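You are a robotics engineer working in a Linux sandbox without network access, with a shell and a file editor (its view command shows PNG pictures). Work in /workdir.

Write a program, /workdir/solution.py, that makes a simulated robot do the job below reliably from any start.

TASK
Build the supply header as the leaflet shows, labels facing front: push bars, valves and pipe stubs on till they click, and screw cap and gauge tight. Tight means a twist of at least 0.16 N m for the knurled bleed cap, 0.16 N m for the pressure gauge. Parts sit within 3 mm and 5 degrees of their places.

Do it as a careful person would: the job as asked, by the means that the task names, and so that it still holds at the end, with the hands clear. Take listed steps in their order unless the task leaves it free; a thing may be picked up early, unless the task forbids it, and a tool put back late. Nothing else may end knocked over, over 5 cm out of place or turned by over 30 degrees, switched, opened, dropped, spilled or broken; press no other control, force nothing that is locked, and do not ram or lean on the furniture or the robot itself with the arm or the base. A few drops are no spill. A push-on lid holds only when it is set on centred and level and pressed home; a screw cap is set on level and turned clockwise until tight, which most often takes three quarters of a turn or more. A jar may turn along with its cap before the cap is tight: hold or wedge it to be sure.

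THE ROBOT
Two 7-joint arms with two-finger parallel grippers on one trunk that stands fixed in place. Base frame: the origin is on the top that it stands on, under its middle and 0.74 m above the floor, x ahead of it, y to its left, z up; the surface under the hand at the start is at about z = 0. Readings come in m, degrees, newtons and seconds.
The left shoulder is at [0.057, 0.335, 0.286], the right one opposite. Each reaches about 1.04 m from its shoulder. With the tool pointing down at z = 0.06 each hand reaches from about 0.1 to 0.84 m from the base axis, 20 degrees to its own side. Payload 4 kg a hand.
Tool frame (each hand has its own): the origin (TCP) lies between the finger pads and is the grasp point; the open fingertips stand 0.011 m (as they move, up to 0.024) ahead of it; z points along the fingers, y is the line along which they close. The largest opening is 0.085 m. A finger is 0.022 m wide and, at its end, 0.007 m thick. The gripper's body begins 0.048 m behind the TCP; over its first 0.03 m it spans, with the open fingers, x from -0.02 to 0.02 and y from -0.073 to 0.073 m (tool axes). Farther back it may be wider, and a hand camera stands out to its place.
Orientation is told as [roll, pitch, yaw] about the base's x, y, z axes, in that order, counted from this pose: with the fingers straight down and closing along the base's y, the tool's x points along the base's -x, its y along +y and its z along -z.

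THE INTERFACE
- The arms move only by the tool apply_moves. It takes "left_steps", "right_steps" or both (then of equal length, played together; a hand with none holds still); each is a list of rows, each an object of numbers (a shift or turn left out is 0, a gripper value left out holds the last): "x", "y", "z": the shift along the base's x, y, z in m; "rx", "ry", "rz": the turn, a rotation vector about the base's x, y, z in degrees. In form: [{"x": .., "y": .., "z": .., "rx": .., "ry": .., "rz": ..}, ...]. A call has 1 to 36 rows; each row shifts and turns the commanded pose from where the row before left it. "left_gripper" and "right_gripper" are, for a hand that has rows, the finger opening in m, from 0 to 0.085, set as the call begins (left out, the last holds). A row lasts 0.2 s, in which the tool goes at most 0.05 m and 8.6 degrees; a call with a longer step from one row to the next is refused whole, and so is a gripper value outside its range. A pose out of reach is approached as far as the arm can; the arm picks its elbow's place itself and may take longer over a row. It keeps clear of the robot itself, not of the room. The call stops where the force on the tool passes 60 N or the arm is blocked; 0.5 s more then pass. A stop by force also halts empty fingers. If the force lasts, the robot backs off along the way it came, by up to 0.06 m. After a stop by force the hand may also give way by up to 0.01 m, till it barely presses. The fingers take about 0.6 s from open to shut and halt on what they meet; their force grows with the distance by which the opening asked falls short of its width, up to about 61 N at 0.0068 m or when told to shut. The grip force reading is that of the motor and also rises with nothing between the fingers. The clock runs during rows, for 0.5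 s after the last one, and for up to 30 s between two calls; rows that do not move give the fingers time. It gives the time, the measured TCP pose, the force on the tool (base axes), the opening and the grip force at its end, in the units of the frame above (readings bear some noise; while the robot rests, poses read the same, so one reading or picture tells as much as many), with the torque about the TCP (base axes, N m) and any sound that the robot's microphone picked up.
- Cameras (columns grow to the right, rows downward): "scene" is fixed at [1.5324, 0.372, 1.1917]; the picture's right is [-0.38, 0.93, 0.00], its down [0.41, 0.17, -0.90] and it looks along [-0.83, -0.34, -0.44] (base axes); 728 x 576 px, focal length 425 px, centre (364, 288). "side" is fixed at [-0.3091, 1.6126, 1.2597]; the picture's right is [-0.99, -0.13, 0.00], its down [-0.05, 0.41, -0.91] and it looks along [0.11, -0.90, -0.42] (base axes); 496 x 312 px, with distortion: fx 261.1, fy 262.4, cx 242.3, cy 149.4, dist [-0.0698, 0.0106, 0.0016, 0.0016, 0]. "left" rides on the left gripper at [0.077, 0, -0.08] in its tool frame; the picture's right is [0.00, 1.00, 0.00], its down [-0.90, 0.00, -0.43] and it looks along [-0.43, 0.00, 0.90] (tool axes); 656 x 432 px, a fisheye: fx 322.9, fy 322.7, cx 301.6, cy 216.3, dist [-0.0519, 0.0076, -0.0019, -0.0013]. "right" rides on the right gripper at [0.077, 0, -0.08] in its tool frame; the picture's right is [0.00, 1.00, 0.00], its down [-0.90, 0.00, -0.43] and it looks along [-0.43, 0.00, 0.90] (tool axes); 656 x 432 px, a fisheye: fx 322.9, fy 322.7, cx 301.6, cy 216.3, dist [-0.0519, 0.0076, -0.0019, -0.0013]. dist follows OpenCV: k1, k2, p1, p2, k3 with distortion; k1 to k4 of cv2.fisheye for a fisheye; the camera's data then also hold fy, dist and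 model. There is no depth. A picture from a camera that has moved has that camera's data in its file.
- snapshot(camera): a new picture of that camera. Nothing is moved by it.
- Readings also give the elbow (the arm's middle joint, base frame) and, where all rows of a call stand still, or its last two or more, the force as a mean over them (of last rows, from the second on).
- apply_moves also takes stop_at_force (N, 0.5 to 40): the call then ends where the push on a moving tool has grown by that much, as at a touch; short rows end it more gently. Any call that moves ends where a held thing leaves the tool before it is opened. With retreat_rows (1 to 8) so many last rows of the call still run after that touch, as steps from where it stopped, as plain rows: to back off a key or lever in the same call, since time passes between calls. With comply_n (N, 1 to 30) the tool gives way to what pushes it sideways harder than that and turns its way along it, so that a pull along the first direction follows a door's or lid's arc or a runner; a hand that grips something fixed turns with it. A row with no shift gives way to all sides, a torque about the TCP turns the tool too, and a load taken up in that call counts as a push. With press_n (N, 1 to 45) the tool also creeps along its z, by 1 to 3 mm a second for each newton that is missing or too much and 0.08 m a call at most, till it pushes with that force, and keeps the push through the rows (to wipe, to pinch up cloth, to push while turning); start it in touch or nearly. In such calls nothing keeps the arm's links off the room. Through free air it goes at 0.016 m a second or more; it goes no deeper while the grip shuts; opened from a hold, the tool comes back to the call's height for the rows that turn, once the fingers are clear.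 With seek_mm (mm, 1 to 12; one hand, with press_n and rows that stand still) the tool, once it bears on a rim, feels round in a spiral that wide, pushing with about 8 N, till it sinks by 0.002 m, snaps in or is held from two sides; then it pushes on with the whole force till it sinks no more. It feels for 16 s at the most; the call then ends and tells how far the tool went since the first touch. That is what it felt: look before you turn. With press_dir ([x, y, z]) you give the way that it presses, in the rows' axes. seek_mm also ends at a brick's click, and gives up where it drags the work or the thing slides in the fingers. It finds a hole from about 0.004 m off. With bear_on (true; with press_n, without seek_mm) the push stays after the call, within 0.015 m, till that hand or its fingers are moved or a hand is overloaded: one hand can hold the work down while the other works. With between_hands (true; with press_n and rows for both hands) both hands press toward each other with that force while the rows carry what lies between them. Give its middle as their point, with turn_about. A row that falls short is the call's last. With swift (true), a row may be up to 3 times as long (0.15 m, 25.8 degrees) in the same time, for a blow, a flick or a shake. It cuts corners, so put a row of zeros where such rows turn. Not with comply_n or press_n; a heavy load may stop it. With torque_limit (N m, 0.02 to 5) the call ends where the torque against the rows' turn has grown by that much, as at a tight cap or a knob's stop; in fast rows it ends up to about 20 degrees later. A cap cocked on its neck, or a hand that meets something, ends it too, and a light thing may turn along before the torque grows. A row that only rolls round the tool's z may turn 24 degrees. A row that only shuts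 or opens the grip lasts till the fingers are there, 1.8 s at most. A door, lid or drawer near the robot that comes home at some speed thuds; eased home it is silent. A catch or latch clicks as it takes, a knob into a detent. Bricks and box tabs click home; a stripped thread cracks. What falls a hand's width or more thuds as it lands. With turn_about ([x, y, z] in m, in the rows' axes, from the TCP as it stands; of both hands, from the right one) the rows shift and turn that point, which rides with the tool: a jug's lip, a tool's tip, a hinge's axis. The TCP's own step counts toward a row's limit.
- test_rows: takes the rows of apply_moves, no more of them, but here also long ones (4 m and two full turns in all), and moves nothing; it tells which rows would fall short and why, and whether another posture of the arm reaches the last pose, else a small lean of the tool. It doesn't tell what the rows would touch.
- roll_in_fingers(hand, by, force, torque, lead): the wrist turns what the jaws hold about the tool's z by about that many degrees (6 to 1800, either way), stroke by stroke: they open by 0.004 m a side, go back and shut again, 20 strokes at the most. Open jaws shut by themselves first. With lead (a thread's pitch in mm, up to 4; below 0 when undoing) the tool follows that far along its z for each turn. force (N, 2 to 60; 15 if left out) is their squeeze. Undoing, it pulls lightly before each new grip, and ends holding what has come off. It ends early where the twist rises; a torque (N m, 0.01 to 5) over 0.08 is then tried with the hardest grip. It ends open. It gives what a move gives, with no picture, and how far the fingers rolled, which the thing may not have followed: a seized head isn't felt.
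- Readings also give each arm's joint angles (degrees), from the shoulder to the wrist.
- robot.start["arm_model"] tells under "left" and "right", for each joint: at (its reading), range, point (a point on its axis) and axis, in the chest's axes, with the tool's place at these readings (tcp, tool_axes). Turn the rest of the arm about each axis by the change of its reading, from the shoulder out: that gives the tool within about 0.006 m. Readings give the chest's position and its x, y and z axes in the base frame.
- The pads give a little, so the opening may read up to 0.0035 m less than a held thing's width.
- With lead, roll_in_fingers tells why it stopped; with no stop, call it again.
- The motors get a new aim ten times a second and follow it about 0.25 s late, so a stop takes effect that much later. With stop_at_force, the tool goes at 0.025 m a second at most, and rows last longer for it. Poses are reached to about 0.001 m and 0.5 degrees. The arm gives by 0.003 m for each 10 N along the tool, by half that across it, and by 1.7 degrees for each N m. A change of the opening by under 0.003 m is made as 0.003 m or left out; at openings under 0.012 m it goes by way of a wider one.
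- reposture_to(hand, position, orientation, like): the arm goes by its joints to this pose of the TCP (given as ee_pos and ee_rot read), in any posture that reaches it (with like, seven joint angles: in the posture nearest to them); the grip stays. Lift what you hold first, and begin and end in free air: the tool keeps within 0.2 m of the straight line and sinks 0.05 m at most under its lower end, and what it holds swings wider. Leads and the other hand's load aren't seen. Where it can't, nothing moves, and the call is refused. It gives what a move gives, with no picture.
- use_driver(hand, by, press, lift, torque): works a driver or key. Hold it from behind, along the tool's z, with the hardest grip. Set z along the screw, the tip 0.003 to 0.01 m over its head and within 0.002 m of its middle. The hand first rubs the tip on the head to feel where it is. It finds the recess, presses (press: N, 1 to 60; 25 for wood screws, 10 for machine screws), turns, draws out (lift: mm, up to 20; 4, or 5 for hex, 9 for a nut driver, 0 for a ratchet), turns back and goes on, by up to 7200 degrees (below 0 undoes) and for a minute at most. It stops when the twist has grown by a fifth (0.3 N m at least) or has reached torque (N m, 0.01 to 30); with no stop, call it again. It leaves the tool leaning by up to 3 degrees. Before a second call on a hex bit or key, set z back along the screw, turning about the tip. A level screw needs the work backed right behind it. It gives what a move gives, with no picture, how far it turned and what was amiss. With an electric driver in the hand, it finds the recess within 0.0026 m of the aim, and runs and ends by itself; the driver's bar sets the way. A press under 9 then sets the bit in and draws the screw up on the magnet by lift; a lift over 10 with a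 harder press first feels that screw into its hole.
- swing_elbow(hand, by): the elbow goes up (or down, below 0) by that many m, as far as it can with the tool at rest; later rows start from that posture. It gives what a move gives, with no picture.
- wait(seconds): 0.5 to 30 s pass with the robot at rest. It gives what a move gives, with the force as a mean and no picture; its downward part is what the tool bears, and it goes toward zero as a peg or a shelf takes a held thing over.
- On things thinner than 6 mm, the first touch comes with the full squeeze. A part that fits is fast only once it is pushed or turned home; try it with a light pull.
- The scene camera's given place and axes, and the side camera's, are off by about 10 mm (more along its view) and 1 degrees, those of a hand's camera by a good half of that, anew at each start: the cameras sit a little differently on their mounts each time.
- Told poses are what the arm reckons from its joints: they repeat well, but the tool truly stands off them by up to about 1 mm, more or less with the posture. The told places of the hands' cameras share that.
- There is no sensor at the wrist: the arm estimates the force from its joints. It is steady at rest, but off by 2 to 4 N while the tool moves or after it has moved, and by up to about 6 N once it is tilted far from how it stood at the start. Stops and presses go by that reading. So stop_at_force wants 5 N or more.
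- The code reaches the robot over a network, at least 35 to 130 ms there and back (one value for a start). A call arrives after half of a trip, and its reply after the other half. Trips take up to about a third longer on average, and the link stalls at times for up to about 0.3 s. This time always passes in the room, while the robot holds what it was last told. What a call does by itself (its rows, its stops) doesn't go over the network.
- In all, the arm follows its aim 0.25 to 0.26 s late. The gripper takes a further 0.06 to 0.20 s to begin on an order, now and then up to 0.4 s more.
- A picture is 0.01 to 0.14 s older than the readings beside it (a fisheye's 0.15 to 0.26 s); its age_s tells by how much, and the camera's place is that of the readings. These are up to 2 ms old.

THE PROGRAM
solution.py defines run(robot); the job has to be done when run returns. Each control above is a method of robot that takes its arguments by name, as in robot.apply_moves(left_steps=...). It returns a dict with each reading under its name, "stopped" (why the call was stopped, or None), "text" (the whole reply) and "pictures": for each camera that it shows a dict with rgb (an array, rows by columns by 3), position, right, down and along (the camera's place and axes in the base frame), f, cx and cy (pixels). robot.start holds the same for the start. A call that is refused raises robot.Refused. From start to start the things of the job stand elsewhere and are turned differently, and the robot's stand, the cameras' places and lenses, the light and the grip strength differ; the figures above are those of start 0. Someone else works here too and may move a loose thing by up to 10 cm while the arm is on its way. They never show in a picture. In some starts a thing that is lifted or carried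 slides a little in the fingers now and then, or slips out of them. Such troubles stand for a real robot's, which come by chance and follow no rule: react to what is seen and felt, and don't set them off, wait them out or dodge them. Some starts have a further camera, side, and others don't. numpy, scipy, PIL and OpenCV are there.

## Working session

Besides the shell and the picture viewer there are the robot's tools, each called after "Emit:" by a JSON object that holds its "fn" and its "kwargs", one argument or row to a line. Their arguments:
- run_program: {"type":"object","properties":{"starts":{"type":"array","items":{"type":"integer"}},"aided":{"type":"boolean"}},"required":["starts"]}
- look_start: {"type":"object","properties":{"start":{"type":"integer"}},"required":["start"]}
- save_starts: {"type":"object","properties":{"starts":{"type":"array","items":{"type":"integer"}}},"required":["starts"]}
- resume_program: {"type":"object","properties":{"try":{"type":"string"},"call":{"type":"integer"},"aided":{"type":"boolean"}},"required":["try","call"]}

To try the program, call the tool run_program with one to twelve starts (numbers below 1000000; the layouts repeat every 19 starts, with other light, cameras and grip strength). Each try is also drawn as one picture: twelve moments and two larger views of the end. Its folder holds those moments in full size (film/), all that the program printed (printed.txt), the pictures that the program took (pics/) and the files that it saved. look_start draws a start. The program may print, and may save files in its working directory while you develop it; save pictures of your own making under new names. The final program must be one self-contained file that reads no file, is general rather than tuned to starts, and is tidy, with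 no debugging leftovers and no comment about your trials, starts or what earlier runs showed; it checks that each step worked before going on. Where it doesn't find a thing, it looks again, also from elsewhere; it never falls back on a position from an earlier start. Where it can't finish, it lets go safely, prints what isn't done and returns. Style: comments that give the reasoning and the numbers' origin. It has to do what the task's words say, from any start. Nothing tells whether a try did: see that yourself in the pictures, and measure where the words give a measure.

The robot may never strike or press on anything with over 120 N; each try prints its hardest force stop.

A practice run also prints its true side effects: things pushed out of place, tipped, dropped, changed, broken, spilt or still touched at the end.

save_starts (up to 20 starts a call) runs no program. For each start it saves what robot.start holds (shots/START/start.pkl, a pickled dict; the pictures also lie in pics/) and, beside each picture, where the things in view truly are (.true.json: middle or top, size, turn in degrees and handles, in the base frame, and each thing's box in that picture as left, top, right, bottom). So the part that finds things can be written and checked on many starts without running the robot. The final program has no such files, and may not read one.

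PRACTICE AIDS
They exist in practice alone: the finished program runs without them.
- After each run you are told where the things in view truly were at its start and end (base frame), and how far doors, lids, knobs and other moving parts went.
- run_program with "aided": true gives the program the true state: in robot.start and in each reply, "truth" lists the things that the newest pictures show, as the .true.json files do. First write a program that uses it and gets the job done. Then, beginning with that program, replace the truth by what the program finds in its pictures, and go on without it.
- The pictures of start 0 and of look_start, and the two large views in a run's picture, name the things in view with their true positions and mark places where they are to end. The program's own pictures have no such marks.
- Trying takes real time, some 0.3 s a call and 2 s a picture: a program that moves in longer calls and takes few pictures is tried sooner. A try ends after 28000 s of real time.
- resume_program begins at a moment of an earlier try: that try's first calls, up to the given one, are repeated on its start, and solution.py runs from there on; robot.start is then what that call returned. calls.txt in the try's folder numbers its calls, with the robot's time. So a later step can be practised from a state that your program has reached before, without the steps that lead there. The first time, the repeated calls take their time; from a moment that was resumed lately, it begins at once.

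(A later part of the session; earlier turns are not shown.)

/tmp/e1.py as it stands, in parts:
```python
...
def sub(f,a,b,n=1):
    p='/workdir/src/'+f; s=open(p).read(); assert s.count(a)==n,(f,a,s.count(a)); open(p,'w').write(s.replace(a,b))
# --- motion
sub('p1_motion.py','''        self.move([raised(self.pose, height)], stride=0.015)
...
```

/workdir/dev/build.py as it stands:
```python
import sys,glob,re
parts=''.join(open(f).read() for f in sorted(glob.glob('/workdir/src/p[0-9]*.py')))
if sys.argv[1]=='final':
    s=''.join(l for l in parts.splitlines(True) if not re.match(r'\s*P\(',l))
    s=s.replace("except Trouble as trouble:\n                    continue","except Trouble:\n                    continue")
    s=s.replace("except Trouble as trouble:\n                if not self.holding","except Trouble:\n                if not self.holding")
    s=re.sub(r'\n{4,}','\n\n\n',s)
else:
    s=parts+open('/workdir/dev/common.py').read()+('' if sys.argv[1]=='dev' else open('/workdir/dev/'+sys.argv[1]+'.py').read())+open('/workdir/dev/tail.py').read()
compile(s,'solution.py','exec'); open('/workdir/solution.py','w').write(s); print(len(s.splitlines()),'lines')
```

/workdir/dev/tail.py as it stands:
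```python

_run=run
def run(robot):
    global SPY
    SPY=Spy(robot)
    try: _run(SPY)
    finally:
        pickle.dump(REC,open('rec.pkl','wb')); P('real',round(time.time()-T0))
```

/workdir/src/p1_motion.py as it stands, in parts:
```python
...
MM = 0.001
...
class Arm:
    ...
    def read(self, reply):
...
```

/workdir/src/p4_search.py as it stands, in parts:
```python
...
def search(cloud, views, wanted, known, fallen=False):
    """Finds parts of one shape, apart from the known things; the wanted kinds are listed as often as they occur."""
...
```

```bash
cd /workdir; cat > /tmp/g6.py <<'E'
import glob,re,numpy as np,collections
D=collections.defaultdict(list)
for f in sorted(glob.glob('runs/0[12]*/log.txt')):
    if int(f[5:8])<16: continue
    kind=None;cur=None
    for l in open(f):
        m=re.match(r'\s*([\d.]+) (?:red |blue )?(valve|stub|bar|gauge|bleed cap) .*lean (\d+)/(\d+)',l)
        if m: kind=m.group(2); lean=int(m.group(4))
        m=re.search(r'  (touch|SEEK|press \d+ \w+|TOP \d+ \w+) \(\S+ \S+ (\S+)\|',l)
        if m:
            if m.group(1)=='touch': cur=[f[5:17],lean,float(m.group(2))]; D[kind].append(cur)
            elif cur: cur.append((m.group(1),float(m.group(2))))
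for k,v in D.items():
    z=np.array([c[2] for c in v]); h,b=np.histogram(z,np.arange(-4,26,1)); print(k,len(v),{int(a):int(n) for a,n in zip(b,h) if n})
    lim={'valve':11.5,'stub':11.5,'bar':12}.get(k,7)
    for c in v:
        if c[2]>lim or any('False' in s[0] or 'SEEK' in s[0] for s in c[3:]): print('   ',*c)
E
python3 /tmp/g6.py | cut -c1-200 | head -120
```

```text
bar 152 {0: 10, 1: 105, 2: 30, 3: 1, 4: 3, 5: 2, 9: 1}
    016_start136 0 1.5 ('press 32 False', 1.0) ('press 40 True', -0.2)
    016_start141 0 2.2 ('press 32 False', 1.9) ('press 40 True', 0.8)
    016_start147 15 1.6 ('press 32 False', 1.2) ('press 40 True', -0.1)
    016_start148 0 2.1 ('press 32 False', 1.7) ('press 40 True', 1.1)
    016_start150 15 1.9 ('press 32 False', 1.6) ('press 40 True', 0.2)
    016_start151 15 1.0 ('press 32 False', 0.6) ('press 40 True', -0.3)
    017_start134 30 1.2 ('press 32 True', -0.0) ('press 32 False', 1.0) ('press 40 False', 0.9) ('press 32 True', 0.8)
    017_start138 30 0.9 ('press 32 False', 0.3) ('press 40 True', -0.7)
    017_start139 0 1.2 ('press 32 False', 1.0) ('press 40 True', -0.1)
    017_start144 0 1.9 ('press 32 False', 1.9) ('press 40 False', 1.9)
    017_start152 0 0.9 ('press 32 False', 0.6) ('press 40 True', -0.2)
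    017_start155 0 1.6 ('press 32 False', 1.2) ('press 40 True', 0.0)
    017_start167 0 2.4 ('press 32 False', 2.4) ('press 40 False', 2.4)
    018_start171 15 1.5 ('press 32 False', 1.2) ('press 40 True', 0.0)
    018_start171 0 1.5 ('press 32 False', 1.1) ('press 40 False', 1.0) ('TOP 30 False', 1.0) ('TOP 45 True', 0.1)
    018_start173 30 1.9 ('press 32 False', 1.4) ('press 40 True', 0.2)
    018_start174 30 2.2 ('press 32 False', 1.8) ('press 40 True', 0.5)
    018_start180 0 1.6 ('press 32 False', 1.5) ('press 40 False', 1.4) ('TOP 30 False', 25.5) ('TOP 45 False', 25.5)
    018_start181 0 2.2 ('press 32 False', 1.9) ('press 40 True', 0.7)
    018_start183 0 1.2 ('press 32 False', 0.8) ('press 40 True', -0.4)
    019_start186 0 1.6 ('press 32 False', 1.1) ('press 40 True', 0.3)
    019_start187 0 1.4 ('press 32 False', 1.4) ('press 40 False', 1.4) ('TOP 30 True', 0.8)
    019_start189 0 1.5 ('press 32 False', 1.1) ('press 40 True', 0.3)
    019_start192 30 1.4 ('press 32 False', 1.4) ('press 40 False', 1.4) ('TOP 30 True', -0.3)
    019_start194 15 2.2 ('press 32 False', 2.0) ('press 40 True', 0.8)
    019_start195 0 1.8 ('press 32 False', 1.4) ('press 40 True', 0.1)
    019_start195 30 0.9 ('press 32 False', 0.4) ('press 40 True', -0.9)
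    019_start196 0 4.3 ('press 32 False', 4.0) ('press 40 True', 2.9)
    021_start216 0 1.7 ('press 32 False', 1.2) ('press 40 True', 0.0)
    021_start218 0 1.6 ('press 32 False', 1.2) ('press 40 True', 0.3)
    021_start219 0 1.0 ('press 32 False', 0.7) ('press 40 True', -0.2)
    021_start220 0 1.9 ('press 32 False', 1.5) ('press 40 True', 0.5)
    021_start221 15 0.7 ('press 32 False', 0.3) ('press 40 True', -0.3)
    021_start222 0 1.0 ('press 32 False', 0.6) ('press 40 True', -0.5)
    021_start224 0 1.5 ('press 32 False', 1.1) ('press 40 True', -0.0)
    022_start228 15 1.4 ('press 32 False', 0.9) ('press 40 True', -0.3)
    022_start229 30 1.0 ('press 32 False', 0.6) ('press 40 True', -0.8)
    022_start230 30 2.8 ('press 32 False', 2.4) ('press 40 True', 1.2)
    022_start231 0 1.3 ('press 32 False', 0.9) ('press 40 True', -0.0)
    022_start232 0 1.1 ('press 32 False', 0.5) ('press 40 True', -0.5)
    022_start233 0 2.0 ('press 32 False', 1.4) ('press 40 True', 0.5)
    022_start235 15 1.4 ('press 32 False', 1.1) ('press 40 True', 0.1)
    022_start237 0 2.0 ('press 32 False', 1.7) ('press 40 True', 0.5)
    022_start237 30 1.8 ('press 32 False', 1.4) ('press 40 True', 0.3)
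    025_start245 15 1.8 ('press 32 False', 1.5) ('press 40 True', 0.5)
    025_start248 0 2.9 ('press 32 False', 1.7) ('press 40 True', 0.7)
    025_start252 0 2.2 ('press 32 False', 1.8) ('press 40 False', 1.5) ('TOP 30 False', 1.0) ('TOP 45 True', -0.1)
    025_start253 0 2.3 ('press 32 False', 1.8) ('press 40 True', 0.9)
gauge 83 {3: 2, 4: 17, 5: 34, 6: 4, 8: 2, 9: 6, 10: 8, 11: 1, 15: 1, 20: 2, 21: 6}
    016_start135 0 8.2 ('SEEK', 3.7)
    016_start136 0 9.6 ('SEEK', 4.6)
    016_start145 0 10.5 ('SEEK', 4.7)
    017_start144 0 10.1 ('SEEK', 5.0)
    018_start184 0 11.4 ('SEEK', 5.9)
    019_start185 0 20.2 ('SEEK', 18.9)
    019_start185 0 21.2 ('SEEK', 15.3)
    019_start185 0 21.2 ('SEEK', 19.4)
    019_start186 0 15.8 ('SEEK', 6.3)
    019_start187 0 10.9 ('SEEK', 5.9)
    019_start189 0 9.4 ('SEEK', 5.5)
    019_start189 0 20.7 ('SEEK', 20.2)
    019_start189 0 21.4 ('SEEK', 19.8)
    019_start189 0 21.7 ('SEEK', 20.6)
    019_start189 0 21.8 ('SEEK', 20.3)
    019_start189 0 21.5 ('SEEK', 20.5)
    019_start195 0 9.5 ('SEEK', 4.1)
    021_start214 0 9.9 ('SEEK', 4.7)
    021_start217 0 10.2 ('SEEK', 6.3)
    021_start218 0 10.0 ('SEEK', 5.0)
    021_start221 0 8.5 ('SEEK', 4.2)
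    021_start223 0 9.7 ('SEEK', 4.1)
    022_start238 0 10.2 ('SEEK', 4.8)
    025_start245 0 10.2 ('SEEK', 5.2)
    025_start252 0 9.8 ('SEEK', 4.5)
    025_start253 0 10.9 ('SEEK', 5.5)
bleed cap 75 {-1: 1, 2: 1, 4: 19, 5: 31, 6: 4, 7: 1, 8: 1, 10: 13, 11: 3, 23: 1}
    016_start135 0 10.5 ('SEEK', 5.3)
    016_start143 0 10.0 ('SEEK', 5.4)
    016_start146 0 7.3
    016_start147 0 10.3 ('SEEK', 5.1)
    016_start151 0 10.0 ('SEEK', 4.8)
    017_start134 0 10.8 ('SEEK', 10.5)
    017_start134 0 11.0 ('SEEK', 11.0)
    017_start134 0 11.0 ('SEEK', 11.0)
    017_start134 0 10.8 ('SEEK', 10.8)
    017_start142 0 10.2 ('SEEK', 5.4)
    017_start144 0 11.0 ('SEEK', 10.9)
    017_start144 0 10.7 ('SEEK', 10.3)
    017_start155 0 10.9 ('SEEK', 10.9)
    019_start187 0 10.8 ('SEEK', 4.9)
    019_start189 0 10.4 ('SEEK', 5.0)
    019_start192 0 10.6 ('SEEK', 5.1)
    019_start194 0 23.2 ('SEEK', 7.9)
    022_start235 0 8.5 ('SEEK', 3.3)
    025_start248 0 10.5 ('SEEK', 5.2)
valve 387 {-2: 3, -1: 3, 2: 1, 3: 3, 4: 18, 5: 17, 6: 3, 8: 6, 9: 68, 10: 129, 11: 57, 12: 39, 13: 17, 14: 3, 15: 1, 16: 4, 17: 1, 18: 2, 19: 5, 20: 1}
    016_start133 15 12.5 ('press 32 True', -1.7) ('press 32 False', -0.4) ('press 40 False', -1.5)
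    016_start135 0 16.9 ('SEEK', 6.3) ('press 32 True', 0.3)
    016_start136 0 17.1 ('SEEK', 5.3) ('press 32 True', 0.2)
    016_start140 15 12.4 ('press 32 False', 2.9) ('press 40 True', -2.3)
    016_start140 0 12.4 ('press 32 True', -0.4)
    016_start143 15 12.7 ('press 32 True', -1.4)
    016_start145 0 12.0 ('press 32 False', 4.8) ('press 40 True', 1.1)
    016_start147 0 11.6 ('press 32 True', 0.6)
    016_start147 15 12.1 ('press 32 False', 4.0) ('press 40 True', 0.1)
    016_start148 15 13.4 ('press 32 False', 3.6) ('press 40 True', -11.7)
    016_start150 0 12.1 ('press 32 True', -0.2)
    016_start150 30 19.5 ('SEEK', 6.1) ('press 32 True', 0.9)
    016_start151 0 12.4 ('press 32 True', 0.2)
    016_start151 15 11.5 ('press 32 False', -1.1) ('press 40 True', -11.2)
    017_start134 0 12.3 ('press 32 False', 3.5) ('press 40 True', -7.2)
    017_start134 0 11.8 ('press 32 True', 1.0)
    017_start134 15 10.0 ('press 32 False', 10.0) ('press 40 False', 10.0)
    017_start134 15 13.9 ('press 32 False', 4.4) ('press 40 True', -5.8)
    017_start137 0 12.5 ('press 32 True', 0.3)
    017_start137 15 13.8 ('press 32 True', 0.7)
    017_start138 0 10.8 ('press 32 True', 0.2) ('press 32 False', 0.2) ('press 40 False', -3.8)
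    017_start138 15 11.8 ('press 32 True', -0.3)
    017_start138 15 11.2 ('press 32 False', 4.5) ('press 40 True', 0.4)
```

```bash
cd /workdir; sed -i "s/if c\[2\]>lim or any.*: print/if k in('valve','stub') and (c[2]>14 or any(s[1]>5.5 and 'press' in s[0] or 'SEEK' in s[0] or 'TOP' in s[0] for s in c[3:])): print/" /tmp/g6.py; python3 /tmp/g6.py | cut -c1-200; sed -n 166,246p src/p7_work.py
```

```text
bar 152 {0: 10, 1: 105, 2: 30, 3: 1, 4: 3, 5: 2, 9: 1}
gauge 83 {3: 2, 4: 17, 5: 34, 6: 4, 8: 2, 9: 6, 10: 8, 11: 1, 15: 1, 20: 2, 21: 6}
bleed cap 75 {-1: 1, 2: 1, 4: 19, 5: 31, 6: 4, 7: 1, 8: 1, 10: 13, 11: 3, 23: 1}
valve 387 {-2: 3, -1: 3, 2: 1, 3: 3, 4: 18, 5: 17, 6: 3, 8: 6, 9: 68, 10: 129, 11: 57, 12: 39, 13: 17, 14: 3, 15: 1, 16: 4, 17: 1, 18: 2, 19: 5, 20: 1}
    016_start135 0 16.9 ('SEEK', 6.3) ('press 32 True', 0.3)
    016_start136 0 17.1 ('SEEK', 5.3) ('press 32 True', 0.2)
    016_start150 30 19.5 ('SEEK', 6.1) ('press 32 True', 0.9)
    017_start134 15 10.0 ('press 32 False', 10.0) ('press 40 False', 10.0)
    017_start139 15 19.8 ('SEEK', 7.2) ('press 32 False', 7.2) ('press 40 False', 7.2)
    017_start139 30 14.5 ('press 32 True', 2.3)
    017_start144 0 10.6 ('press 32 False', 10.6) ('press 40 False', 10.6)
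    017_start149 30 16.5 ('SEEK', 11.6) ('press 32 False', 6.6) ('press 40 True', 0.0)
    017_start152 15 18.3 ('SEEK', 10.7) ('press 32 True', 0.2)
    017_start167 0 10.7 ('press 32 False', 10.7) ('press 40 False', 10.7)
    017_start167 0 11.1 ('press 32 False', 11.1) ('press 40 False', 11.1)
    018_start173 15 16.6 ('SEEK', 10.6) ('press 32 False', 3.8) ('press 40 True', 0.1)
    018_start177 30 15.6 ('press 32 True', -0.6)
    018_start180 0 19.1 ('SEEK', 5.6) ('press 32 True', -0.8)
    018_start180 15 19.0 ('SEEK', 11.8) ('press 32 True', 0.7)
    018_start183 0 36.4 ('SEEK', 32.9)
    018_start183 0 33.9 ('SEEK', 32.8)
    019_start185 0 9.8 ('press 32 False', 9.8) ('press 40 False', 9.8) ('TOP 30 True', -0.2)
    019_start188 0 10.0 ('press 32 True', -0.7) ('press 32 False', -1.3) ('press 40 False', -12.0) ('TOP 30 False', -0.4) ('TOP 45 False', -0.4)
    019_start189 0 10.9 ('press 32 False', 10.9) ('press 40 False', 10.9) ('TOP 30 True', -0.0)
    019_start189 15 26.9 ('SEEK', 25.1)
    019_start189 15 26.1 ('SEEK', 24.6)
    019_start189 15 26.9 ('SEEK', 25.7)
    019_start189 15 26.6 ('SEEK', 25.1)
    019_start194 0 -0.9 ('press 32 False', -35.8) ('TOP 30 False', -36.2) ('TOP 45 False', -36.2)
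    019_start194 0 -0.6 ('press 32 False', -35.8) ('TOP 30 False', -36.6) ('TOP 45 False', -36.5)
    019_start194 0 -0.8 ('press 32 False', -0.8) ('press 40 False', -0.8) ('TOP 30 False', -36.4) ('TOP 45 False', -36.4)
    019_start194 0 -1.6 ('press 32 False', -34.4) ('TOP 30 False', -36.2) ('TOP 45 False', -36.3)
    019_start194 0 -1.7 ('press 32 False', -34.6) ('TOP 30 False', -36.5) ('TOP 45 False', -36.5)
    019_start194 0 -1.6 ('press 32 False', -35.8) ('TOP 30 False', -36.0) ('TOP 45 False', -36.0)
    019_start194 0 18.7 ('SEEK', 18.8)
    019_start196 0 11.3 ('press 32 True', -0.5) ('press 32 False', -0.2) ('press 40 False', -5.1) ('TOP 30 False', -0.4) ('TOP 45 False', -0.5)
    019_start196 30 9.8 ('press 32 True', -0.4) ('press 32 False', -0.2) ('press 40 False', -0.2) ('TOP 30 False', -0.6) ('TOP 45 False', -0.6)
    021_start227 15 19.6 ('SEEK', 5.8) ('press 32 True', 0.8)
    025_start244 30 16.5 ('press 32 False', 16.4) ('press 40 False', 16.6) ('TOP 30 False', -30.6) ('TOP 45 False', -36.3)
    025_start245 0 14.0 ('press 32 False', 7.1) ('press 40 True', 3.4)
    025_start245 15 20.2 ('SEEK', 6.7) ('press 32 True', 1.6)
stub 326 {-1: 4, 0: 93, 1: 156, 2: 25, 3: 2, 16: 2, 17: 6, 18: 10, 19: 19, 20: 5, 21: 1}
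    016_start135 0 18.8 ('SEEK', 0.7) ('press 32 True', -0.7)
    016_start135 10 18.6 ('SEEK', 0.9) ('press 32 True', -0.1)
    016_start135 10 21.4 ('SEEK', 3.2) ('press 32 True', 1.6)
    016_start135 20 19.8 ('SEEK', 1.5) ('press 32 True', -0.1)
    016_start136 0 17.5 ('SEEK', -0.1) ('press 32 True', -1.2)
    016_start145 0 19.9 ('SEEK', 0.0)
    016_start145 10 19.5 ('SEEK', 1.4) ('press 32 True', 0.3)
    016_start147 20 18.2 ('SEEK', 1.2) ('press 32 True', -0.1)
    016_start150 10 16.7 ('press 32 True', -1.1)
    016_start151 0 18.6 ('SEEK', 0.3) ('press 32 True', -1.0)
    016_start151 10 19.0 ('SEEK', 0.6) ('press 32 True', -0.9)
    017_start138 10 19.1 ('SEEK', 0.8) ('press 32 True', -0.1)
    017_start142 10 19.7 ('SEEK', 1.7) ('press 32 True', 0.2)
    017_start152 10 17.7 ('SEEK', 1.1) ('press 32 True', -0.3)
    017_start152 10 18.3 ('SEEK', 7.8) ('press 32 False', 7.3) ('press 40 True', -0.9)
    017_start152 10 17.9 ('SEEK', 1.0) ('press 32 True', -0.9)
    018_start170 10 20.1 ('SEEK', 1.8) ('press 32 True', 0.3)
    018_start177 0 17.1 ('SEEK', 0.6) ('press 32 True', -0.8)
    018_start180 0 18.1 ('SEEK', 0.8) ('press 32 True', -0.3)
    018_start180 10 19.2 ('SEEK', 0.8) ('press 32 True', -0.7)
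    018_start183 0 19.1 ('SEEK', 1.1) ('press 32 True', -0.3)
    018_start183 10 18.5 ('SEEK', -0.0) ('press 32 True', -1.2)
    018_start184 20 19.2 ('SEEK', 0.8) ('press 32 True', -0.8)
    019_start185 10 16.6 ('press 32 True', -0.8)
    019_start185 20 34.2 ('SEEK', 26.0)
    019_start185 20 35.9 ('SEEK', 35.0)
    019_start185 20 35.4 ('SEEK', 35.1)
    019_start187 0 20.0 ('SEEK', 1.0) ('press 32 True', -0.1)
    019_start188 0 19.4 ('SEEK', 1.1) ('press 32 True', -0.6)
    019_start188 10 19.3 ('SEEK', 0.7) ('press 32 True', -0.6)
    019_start192 10 19.8 ('SEEK', 1.5) ('press 32 True', 0.2)
    019_start192 10 19.8 ('SEEK', 19.7)
    019_start192 10 19.8 ('SEEK', 1.8) ('press 32 True', 0.2)
    019_start192 10 17.4 ('SEEK', 0.8) ('press 32 True', -0.4)
    019_start192 10 18.7 ('SEEK', 0.4) ('press 32 True', -0.9)
    019_start195 10 19.7 ('SEEK', 1.8) ('press 32 True', 0.3)
    019_start195 10 19.8 ('SEEK', 0.6)
    019_start196 0 1.2 ('press 32 False', 1.2) ('press 40 False', 1.2) ('TOP 30 True', -0.5)
    019_start201 0 0.8 ('press 32 True', -0.3) ('press 32 False', -0.0) ('press 40 False', -0.0) ('TOP 30 False', -0.4) ('TOP 45 False', -0.5)
    019_start201 20 0.6 ('press 32 False', 0.6) ('press 40 False', 0.6) ('TOP 30 True', -0.8)
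    021_start216 0 20.5 ('SEEK', 0.3)
    021_start218 0 20.1 ('SEEK', 1.9) ('press 32 True', 0.7)
    021_start218 10 19.6 ('SEEK', 19.7)
    021_start223 10 18.0 ('SEEK', 1.3) ('press 32 True', -0.0)
    022_start238 0 19.2 ('SEEK', 1.7) ('press 32 True', 0.3)
    025_start248 10 19.2 ('SEEK', 0.9) ('press 32 True', -0.6)
    025_start248 20 18.9 ('SEEK', 0.2) ('press 32 True', -1.3)
    025_start253 0 20.5 ('SEEK', 1.9) ('press 32 True', 0.4)
    025_start254 0 17.9 ('SEEK', 1.1) ('press 32 True', 0.0)
        back = tool[:3, 3] - move.arm.pose[:3, 3]
        move.arm.move([shift(back * min(1, 4 * MM / (np.linalg.norm(back) + MM))) @ move.arm.pose])
        move.arm.rise(HOVER)
        self.survey()

    # ---- fitting

    def enter(self, step):
        """Lowers the part into its clips, onto its spigot or into its socket, as far as it goes freely."""
        arm, part, planned, held = self.move.arm, self.move.part, self.move.tools[-1], self.held
        view = self.bring(self.seat(step), planned, step.entry + 0.035)
        if not close(held, self.held, 12, 10):
            raise Trouble(f"the {part.kind.name} has slid too far in the fingers to be pushed home")
        self.bench.sight_header(view, but=part)
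        tool = self.tool_for(self.seat(step), planned)
        arm.move([raised(tool, step.entry + 0.013)], stride=0.01)
        self.lower(raised(tool, step.entry + 3 * MM), 7)
        P('  above', fmt(tool, arm.pose), offseat(self, step))
        arm.clicked = False
        self.lower(raised(tool, -MM), 7)
        P('  touch', fmt(tool, arm.pose), arm.force)
        # Stopped within 2.5 mm of the first overlap, it stands on a rim and has to feel its way in.
        if arm.pose[2, 3] - tool[2, 3] > step.entry - 2.5 * MM:
            arm.press(10, rows=4, seek_mm=3)
            P('  SEEK', fmt(tool, arm.pose), arm.force)
            self.check_grip(self.move)
            if arm.pose[2, 3] - tool[2, 3] > step.entry - 2.5 * MM:
                raise Trouble(f"the {part.kind.name} does not go in")
            arm.move([moved_to(tool, arm.pose[:3, 3])])
        self.check_grip(self.move)
        self.lifted = False

    def is_fast(self):
        """A light pull, well over the heaviest part's 4 N."""
        arm, pose = self.move.arm, self.move.arm.pose
        fast = arm.touch(raised(pose, 0.012), 9)["stopped"]
        arm.touch(pose, 7)
        self.check_grip(self.move)
        return bool(fast)

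    def click_home(self, step):
        move, arm = self.move, self.move.arm
        arm.clicked = False
        was_fast = on_seat(move.part, self.seat(step)) and self.is_fast()
        if not was_fast:
            self.enter(step)
        seated = self.tool_for(self.seat(step), arm.pose)
        # From 25 to 40 N on, by the grip's strength, the fingers slide down the part instead.
        for force in (32, 40):
            if not arm.clicked and arm.pose[2, 3] > seated[2, 3] - 4 * MM:
                arm.press(force)
                P('  press', force, arm.clicked, fmt(seated, arm.pose), arm.force)
        move.part.pose = self.seat(step)
        self.let_go()
        if not arm.clicked:
            arm = self.push_on_top(move.part)
        if not (arm.clicked or was_fast):
            raise Trouble(f"the {step.kind.name} did not click")

    def push_on_top(self, part):
        """With shut fingertips, which can't slide; on a bar they fit between the middle spigots."""
        top = part.pose[2, 3] + (26 * MM if part.kind in BAR.values() else part.shape.corners[:, 2].max())
        relief, place = self.bench.relief(), [*part.pose[:2, 3], top]
        choices = []
        for yaw, pitch in itertools.product(range(0, 360, 30), (0, 15, -15, 30, -30)):
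            # Of leaning fingertips, the lower edge (11 mm from their middle) comes onto the part's middle.
            tool = tool_pose(place, yaw, pitch) @ shift(11 * MM * np.sign(pitch), 0, -fingertip(0))
            choices.append((abs(pitch) / 5 + crowding(relief, carry(raised(tool, 5 * MM), hand_shape(0).skin)), tool))
        arm, tool = handiest(choices, self.bench)
        self.go(arm, raised(tool, 0.05), [tool], grip=0)
        arm.clicked = False
        arm.touch(raised(tool, -MM), 7)
        for force in (30, 45):
            if not arm.clicked:
                arm.press(force, rows=15)
                P('  TOP', force, arm.clicked, fmt(tool, arm.pose), arm.force)
        arm.rise(HOVER)
        return arm

    def roll(self, arm, step, degrees):
        """Screws on or off, stroke by stroke, and tells whether that ended at the torque."""
```

```bash
cd /workdir; cat > /tmp/e31.py <<'E'
exec(open('/tmp/e1.py').read().split('# --- motion')[0])
sub('p7_work.py','''        # Stopped within 2.5 mm of the first overlap, it stands on a rim and has to feel its way in.
        if arm.pose[2, 3] - tool[2, 3] > step.entry - 2.5 * MM:
''','''        # A part that enters goes a quarter of the way at least. Short of that, it stands on a rim and has to
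        # feel its way in; the margin allows for a slide in the fingers that is too small to be seen.
        rim = tool[2, 3] + 0.75 * step.entry
        if arm.pose[2, 3] > rim:
''')
sub('p7_work.py','''            if arm.pose[2, 3] - tool[2, 3] > step.entry - 2.5 * MM:
''','''            if arm.pose[2, 3] > rim:
''')
E
python3 /tmp/e31.py
grep -v -E "^ *[0-9.]+     +[a-z]" runs/025_start253/log.txt | grep -B12 -A8 "gauge is not in" | cut -c1-190; echo; grep -v -E "^ *[0-9.]+     +[a-z]" runs/025_start245/log.txt | grep -B7 -A6 "slid too far" | cut -c1-190; echo; grep -h "  seen" runs/025_*/log.txt | sed -E 's/true\(.*yaw/true/' | awk '{print $3,$5,$6,$8, $3-$8}' | awk '{n++; s+=$5; q+=$5*$5; if ($5>1.6||$5<-1.6) print} END {print n, s/n, sqrt(q/n)}'; grep -h -E "still|locate 0\.[0-4]" runs/025_*/log.txt | cut -c1-120 | head -20
```

```text
 203.1   locate 0.73 0.81 (0.5 1.7 -0.2|0.0 -0.0 0.3) true(0.4 0.6 -0.0|yaw -0.3 tilt 0/0)
 209.2   grip (-0.4 0.9 -0.5|-0.1 0.1 -0.1) -0.2
 216.0   hand col 0.80 loose 0.69 (0.4 0.7 -0.3|0.0 -0.2 0.0) true(0.2 -0.0 -0.2|yaw -0.2 tilt 0/0)
 216.0   header (0.2 0.6 0.9|0.0 -0.0 0.1)
 218.7   above (0.8 -0.1 22.8|-0.2 0.0 -0.4) true(0.1 0.1 -0.5|yaw 0.3 tilt 0/0)
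 220.7   touch (0.6 0.1 1.4|-0.1 -0.1 -0.3) [-0.1 -2.  -2.5]
 222.9   press 32 True (0.8 0.2 0.3|0.0 -0.1 -0.3) [-3.13 -9.04 22.58]
 227.7   header (0.0 -0.4 0.1|0.0 -0.0 -0.1)
 227.7   inspect 0.87 0.6 true(0.9 0.4 0.1|yaw 0.0 tilt 0/0)
 227.7 gauge left cost 1.4 from [0.245, -0.194, 0.017] lean 0/0 yaw 102/120 w 42 tip 13 seat
 247.4   locate 0.82 0.89 (-1.4 0.3 -0.1|-0.0 -0.0 -0.0) true(1.7 0.0 0.6|yaw 0.0 tilt 0/0)
 252.9   grip (-0.6 -0.2 0.2|0.1 0.0 0.2) -41.6
 252.9 TROUBLE the gauge is not in the fingers as it should be
 339.6   perched? gauge 0.07 0.23
 339.6 survey 15 []
 339.6 gauge left cost 4.0 from [0.197, -0.229, 0.017] lean 0/0 yaw 104/120 w 42 tip 13 seat
 388.1   locate 0.94 0.74 (-1.4 -0.0 -0.0|-0.0 -0.0 0.0) true(2.0 0.8 0.6|yaw 0.0 tilt 0/0)
 393.6   grip (0.4 -1.0 -0.2|-0.1 0.1 -0.2) 0.0
 396.1 TROUBLE left arm: stopped in row 4 (left hand): the held thing left the tool; the commanded pose is now the measured one
 478.4   perched? gauge 0.04 0.26
 478.4 survey 15 [('gauge', [0.221, -0.229, 0.018])]

 392.6   header (-0.1 0.0 0.2|0.0 -0.0 -0.0)
 392.6   inspect 0.95 -1.5 true(0.8 -0.8 0.2|yaw 0.0 tilt 0/0)
 392.6 red valve left cost 4.0 from [0.3, 0.541, 0.027] lean 0/0 yaw -177/180 w 27 tip 17 seat
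 406.5   locate 0.87 0.94 (-0.2 -0.6 0.0|0.0 0.0 -0.8) true(0.6 0.3 -0.0|yaw -0.4 tilt 0/0)
 411.8   grip (0.8 -1.1 1.5|0.0 -0.1 -0.4) -0.9
 417.0   hand col 0.30 loose 0.12 (0.2 0.1 4.4|-0.0 10.2 0.0) true(7.9 -1.1 -28.1|yaw -2.1 tilt 1/0)
 417.0   SLID (5.6 -0.3 -28.4|-0.2 1.0 -0.4) true(1.8 -0.9 0.2|yaw -1.8 tilt 1/1)
 417.0 TROUBLE the red valve has slid too far in the fingers to be pushed home
 434.9   hand col 0.95 loose 0.85 (0.7 0.1 -0.1|-0.3 1.5 0.4) true(2.0 0.5 0.7|yaw -2.5 tilt 2/0)
 437.5   down (-0.0 -0.3 -0.4|0.3 -0.1 0.0) [-0.6 -1.3  4.3]
 520.0   perched? red valve 0.14 0.34
 520.0 survey 13 [('red valve', [0.374, 0.51, 0.012]), ('blue valve', [0.151, 0.626, 0.012])]
 520.0 red valve left cost 3.9 from [0.301, 0.541, 0.027] lean 0/0 yaw 17/17 w 27 tip 17 seat
 565.2   locate 0.86 0.92 (-0.1 -0.7 -0.0|-0.0 0.0 0.4) true(0.9 0.5 0.0|yaw -0.6 tilt 0/0)

-2.1 0 0.09 0.1 -2.2
-1.7 0 0.09 1.0 -2.7
-0.8 -15 0.09 1.0 -1.8
80 -0.16125 0.896033
 285.6       still blue stub 0.54
 716.6       still red stub 0.55
 306.3       still red stub 0.54
 527.7       still blue stub 0.51
 324.6       still red stub 0.45
 913.5       still blue valve 0.51
```

```bash
cd /workdir; python3 dev/build.py final; python3 /tmp/unused.py solution.py; diff dev/keep/solution_023.py solution.py; cp solution.py dev/keep/solution_026.py; mkdir -p dev/keep/src_026; cp src/*.py dev/keep/src_026/; md5sum solution.py
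```

```text
2078 lines
long lines []
triple blanks []
io []
923,924c923,927
<         drawn.append(np.eye(8)[np.where(depth < other_depth, colour, GREY)[telling]])
<         shown.append(view.colours(view.image[where][telling]))
---
>         colour, rgb = np.where(depth < other_depth, colour, GREY)[telling], view.image[where][telling]
>         drawn.append(np.eye(8)[colour])
>         shown.append(view.colours(rgb))
>         # Brass that mirrors a lamp is overexposed, which the table never is.
>         shown[-1][(colour == BRASS) & (rgb[:, :2].min(axis=1) > 235)] = np.eye(8)[BRASS]
1055a1059
>     FAR_CORNER = CORNER + np.multiply(SIZE, CELL) - MM
1085,1086c1089
<     far_corner = Relief.CORNER + np.multiply(Relief.SIZE, Relief.CELL) - MM
<     ground = lattice((*Relief.CORNER, 0), (*far_corner, MM), step)[:, :, 0]
---
>     ground = lattice((*Relief.CORNER, 0), (*Relief.FAR_CORNER, MM), step)[:, :, 0]
1139a1143
>         self.doubted = []       # places where a single picture has missed a part
1221a1226,1242
>     def drop_shadow(self, part):
>         """Takes what seems to stand between a part and a foot nearby for a shadow, and tells if there was any.
> 
>         A foot's shadow can be as dark as a black thing. Should it be one after all, the fingers will feel it.
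>         """
>         cells = lattice(Relief.CORNER, Relief.FAR_CORNER, Relief.CELL)
>         to_part, *to_feet = (np.linalg.norm(cells - thing.middle[:2], axis=-1) for thing in [part] + self.feet)
>         shadow = (to_part < 0.1) & (np.min(to_feet, axis=0) < 0.14) & (self.clutter > 0)
>         self.clutter[shadow] = 0
>         return shadow.any()
> 
>     def doubt(self, part):
>         """A picture misses this part. That calls for a survey, unless one has already found it again right there."""
>         if not any(np.linalg.norm(part.middle - place) < 3 * MM for place in self.doubted):
>             self.doubted.append(part.middle)
>             raise Trouble(f"a {part.kind.name} is no longer where it was")
> 
1228c1249
<                     raise Trouble(f"a {part.kind.name} is no longer where it was")
---
>                     self.doubt(part)
1241c1262
<             raise Trouble(f"the {part.kind.name} is no longer where it was")
---
>             return self.doubt(part)
1608,1609c1629,1630
< def turnings(valve, yaw, bench):
<     """Moves that turn a seated valve, which is off by this yaw, back by up to 45 degrees.
---
> def turnings(valve, yaw, lost, bench):
>     """Moves that turn a seated valve, which is off by this yaw, back by that and what gets lost: 45 degrees at most.
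1613c1634
<     relief, moves, yaws = bench.relief(but=valve), [], np.linspace(yaw, yaw - np.clip(yaw, -45, 45), 3)
---
>     relief, moves, yaws = bench.relief(but=valve), [], np.linspace(yaw, yaw - np.clip(yaw + lost, -45, 45), 3)
1645a1667,1668
>     if any(bench.drop_shadow(part) for part in parts):
>         return choose_move(kind, seat, bench)
1828,1829c1851,1854
<         # Stopped within 2.5 mm of the first overlap, it stands on a rim and has to feel its way in.
<         if arm.pose[2, 3] - tool[2, 3] > step.entry - 2.5 * MM:
---
>         # A part that enters goes a quarter of the way at least. Short of that, it stands on a rim and has to
>         # feel its way in; the margin allows for a slide in the fingers that is too small to be seen.
>         rim = tool[2, 3] + 0.75 * step.entry
>         if arm.pose[2, 3] > rim:
1832c1857
<             if arm.pose[2, 3] - tool[2, 3] > step.entry - 2.5 * MM:
---
>             if arm.pose[2, 3] > rim:
1907,1908c1932,1936
<     def look_over(self, part, valve):
<         """A picture of the header from above this part, and from the front if a valve's handle is to be seen."""
---
>     def look_over(self, part, valve, anew):
>         """A picture of the header from above this part, and from the front if a valve's handle is to be seen.
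> 
>         Anew, it is taken from another side than the last one.
>         """
1911,1913c1939,1943
<             place = np.r_[part.pose[:2, 3], max(part.corners[:, 2].max() + 0.05, 0.17)]
<             arm, tool = handiest([((yaw / 45) ** 2 + abs(pitch) / 15 + 30 * up, tool_pose(place + up * UP, yaw, pitch))
<                                   for yaw in range(-45, 46, 15) for pitch in (0, 12) for up in (0, 0.03)], self.bench)
---
>             place, last = np.r_[part.pose[:2, 3], max(part.corners[:, 2].max() + 0.05, 0.17)], yaw_and_lean(arm.pose)[0]
>             choices = [((yaw / 45) ** 2 + abs(pitch) / 15 + 30 * up + 5 * (anew and abs(yaw - last) < 25),
>                         tool_pose(place + up * UP, yaw, pitch))
>                        for yaw in range(-45, 46, 15) for pitch in (0, 12) for up in (0, 0.03)]
>             arm, tool = handiest(choices, self.bench)
1916a1947,1957
>     def check_seat(self, step, part, valve, anew=False):
>         """Checks in a picture that the part is down on its seat, and tells by how much the valve is turned."""
>         view = self.look_over(part, valve, anew)
>         self.bench.sight_header(view, but=part)
>         part.pose = self.seat(step)
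>         colours, height, _ = self.bench.measure(part, view)
>         # From above, a slim part's height is seen to about 5 mm only; the click or the turns tell the rest.
>         if colours < 0.3 or height > (3 if step.after is None else 8) * MM:
>             raise Trouble(f"the {step.kind.name} is not down on its seat")
>         return self.bench.measure(valve, view)[2] if valve else 0
> 
1918c1959
<         """Checks in a picture that the part is down on its seat, and turns its valve's handle to the front."""
---
>         """Checks a part that has just been fitted, and turns its valve's handle to the front."""
1920,1931c1961,1967
<         for tries_left in range(5, -1, -1):
<             view = self.look_over(part, valve)
<             self.bench.sight_header(view, but=part)
<             part.pose = self.seat(step)
<             colours, height, _ = self.bench.measure(part, view)
<             # From above, a slim part's height is seen to about 5 mm only; the click or the turns tell the rest.
<             if colours < 0.3 or height > (3 if step.after is None else 8) * MM:
<                 raise Trouble(f"the {step.kind.name} is not down on its seat")
<             yaw = self.bench.measure(valve, view)[2] if valve else 0
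<             # Of the 5 degrees allowed, one goes to the measurement and, before its stub is on, one to that.
<             # A turn by less than 4 degrees may be lost in the give of the pads, and is tried only twice.
<             if abs(yaw) < (4 if tries_left < 4 else 2.2 if part is valve else 3.2):
---
>         before = lost = 0
>         for turns_left in range(7, -1, -1):
>             yaw = self.check_seat(step, part, valve)
>             # One picture may be off by half of the 5 degrees allowed, so a close call gets a second.
>             if 1.5 < abs(yaw) < 6:
>                 yaw = (yaw + self.check_seat(step, part, valve, anew=True)) / 2
>             if abs(yaw) < (2.5 if turns_left > 3 else 3.2):
1933,1934c1969,1973
<             if tries_left:
<                 self.turn_handle(valve, yaw)
---
>             # Up to 7 degrees get lost as the pads close and give. What the last turn fell short is added to the next.
>             lost = np.clip(lost + yaw, -9, 9) if abs(yaw) < 12 and yaw * before > before ** 2 / 2 else 0
>             before = yaw
>             if turns_left:
>                 self.turn_handle(valve, yaw, lost)
1937,1938c1976,1977
<     def turn_handle(self, valve, yaw):
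<         move = cheapest(turnings(valve, yaw, self.bench), self.bench)
---
>     def turn_handle(self, valve, yaw, lost):
>         move = cheapest(turnings(valve, yaw, lost, self.bench), self.bench)
d128aab658260460fa6872e57acfd1fe  solution.py
```

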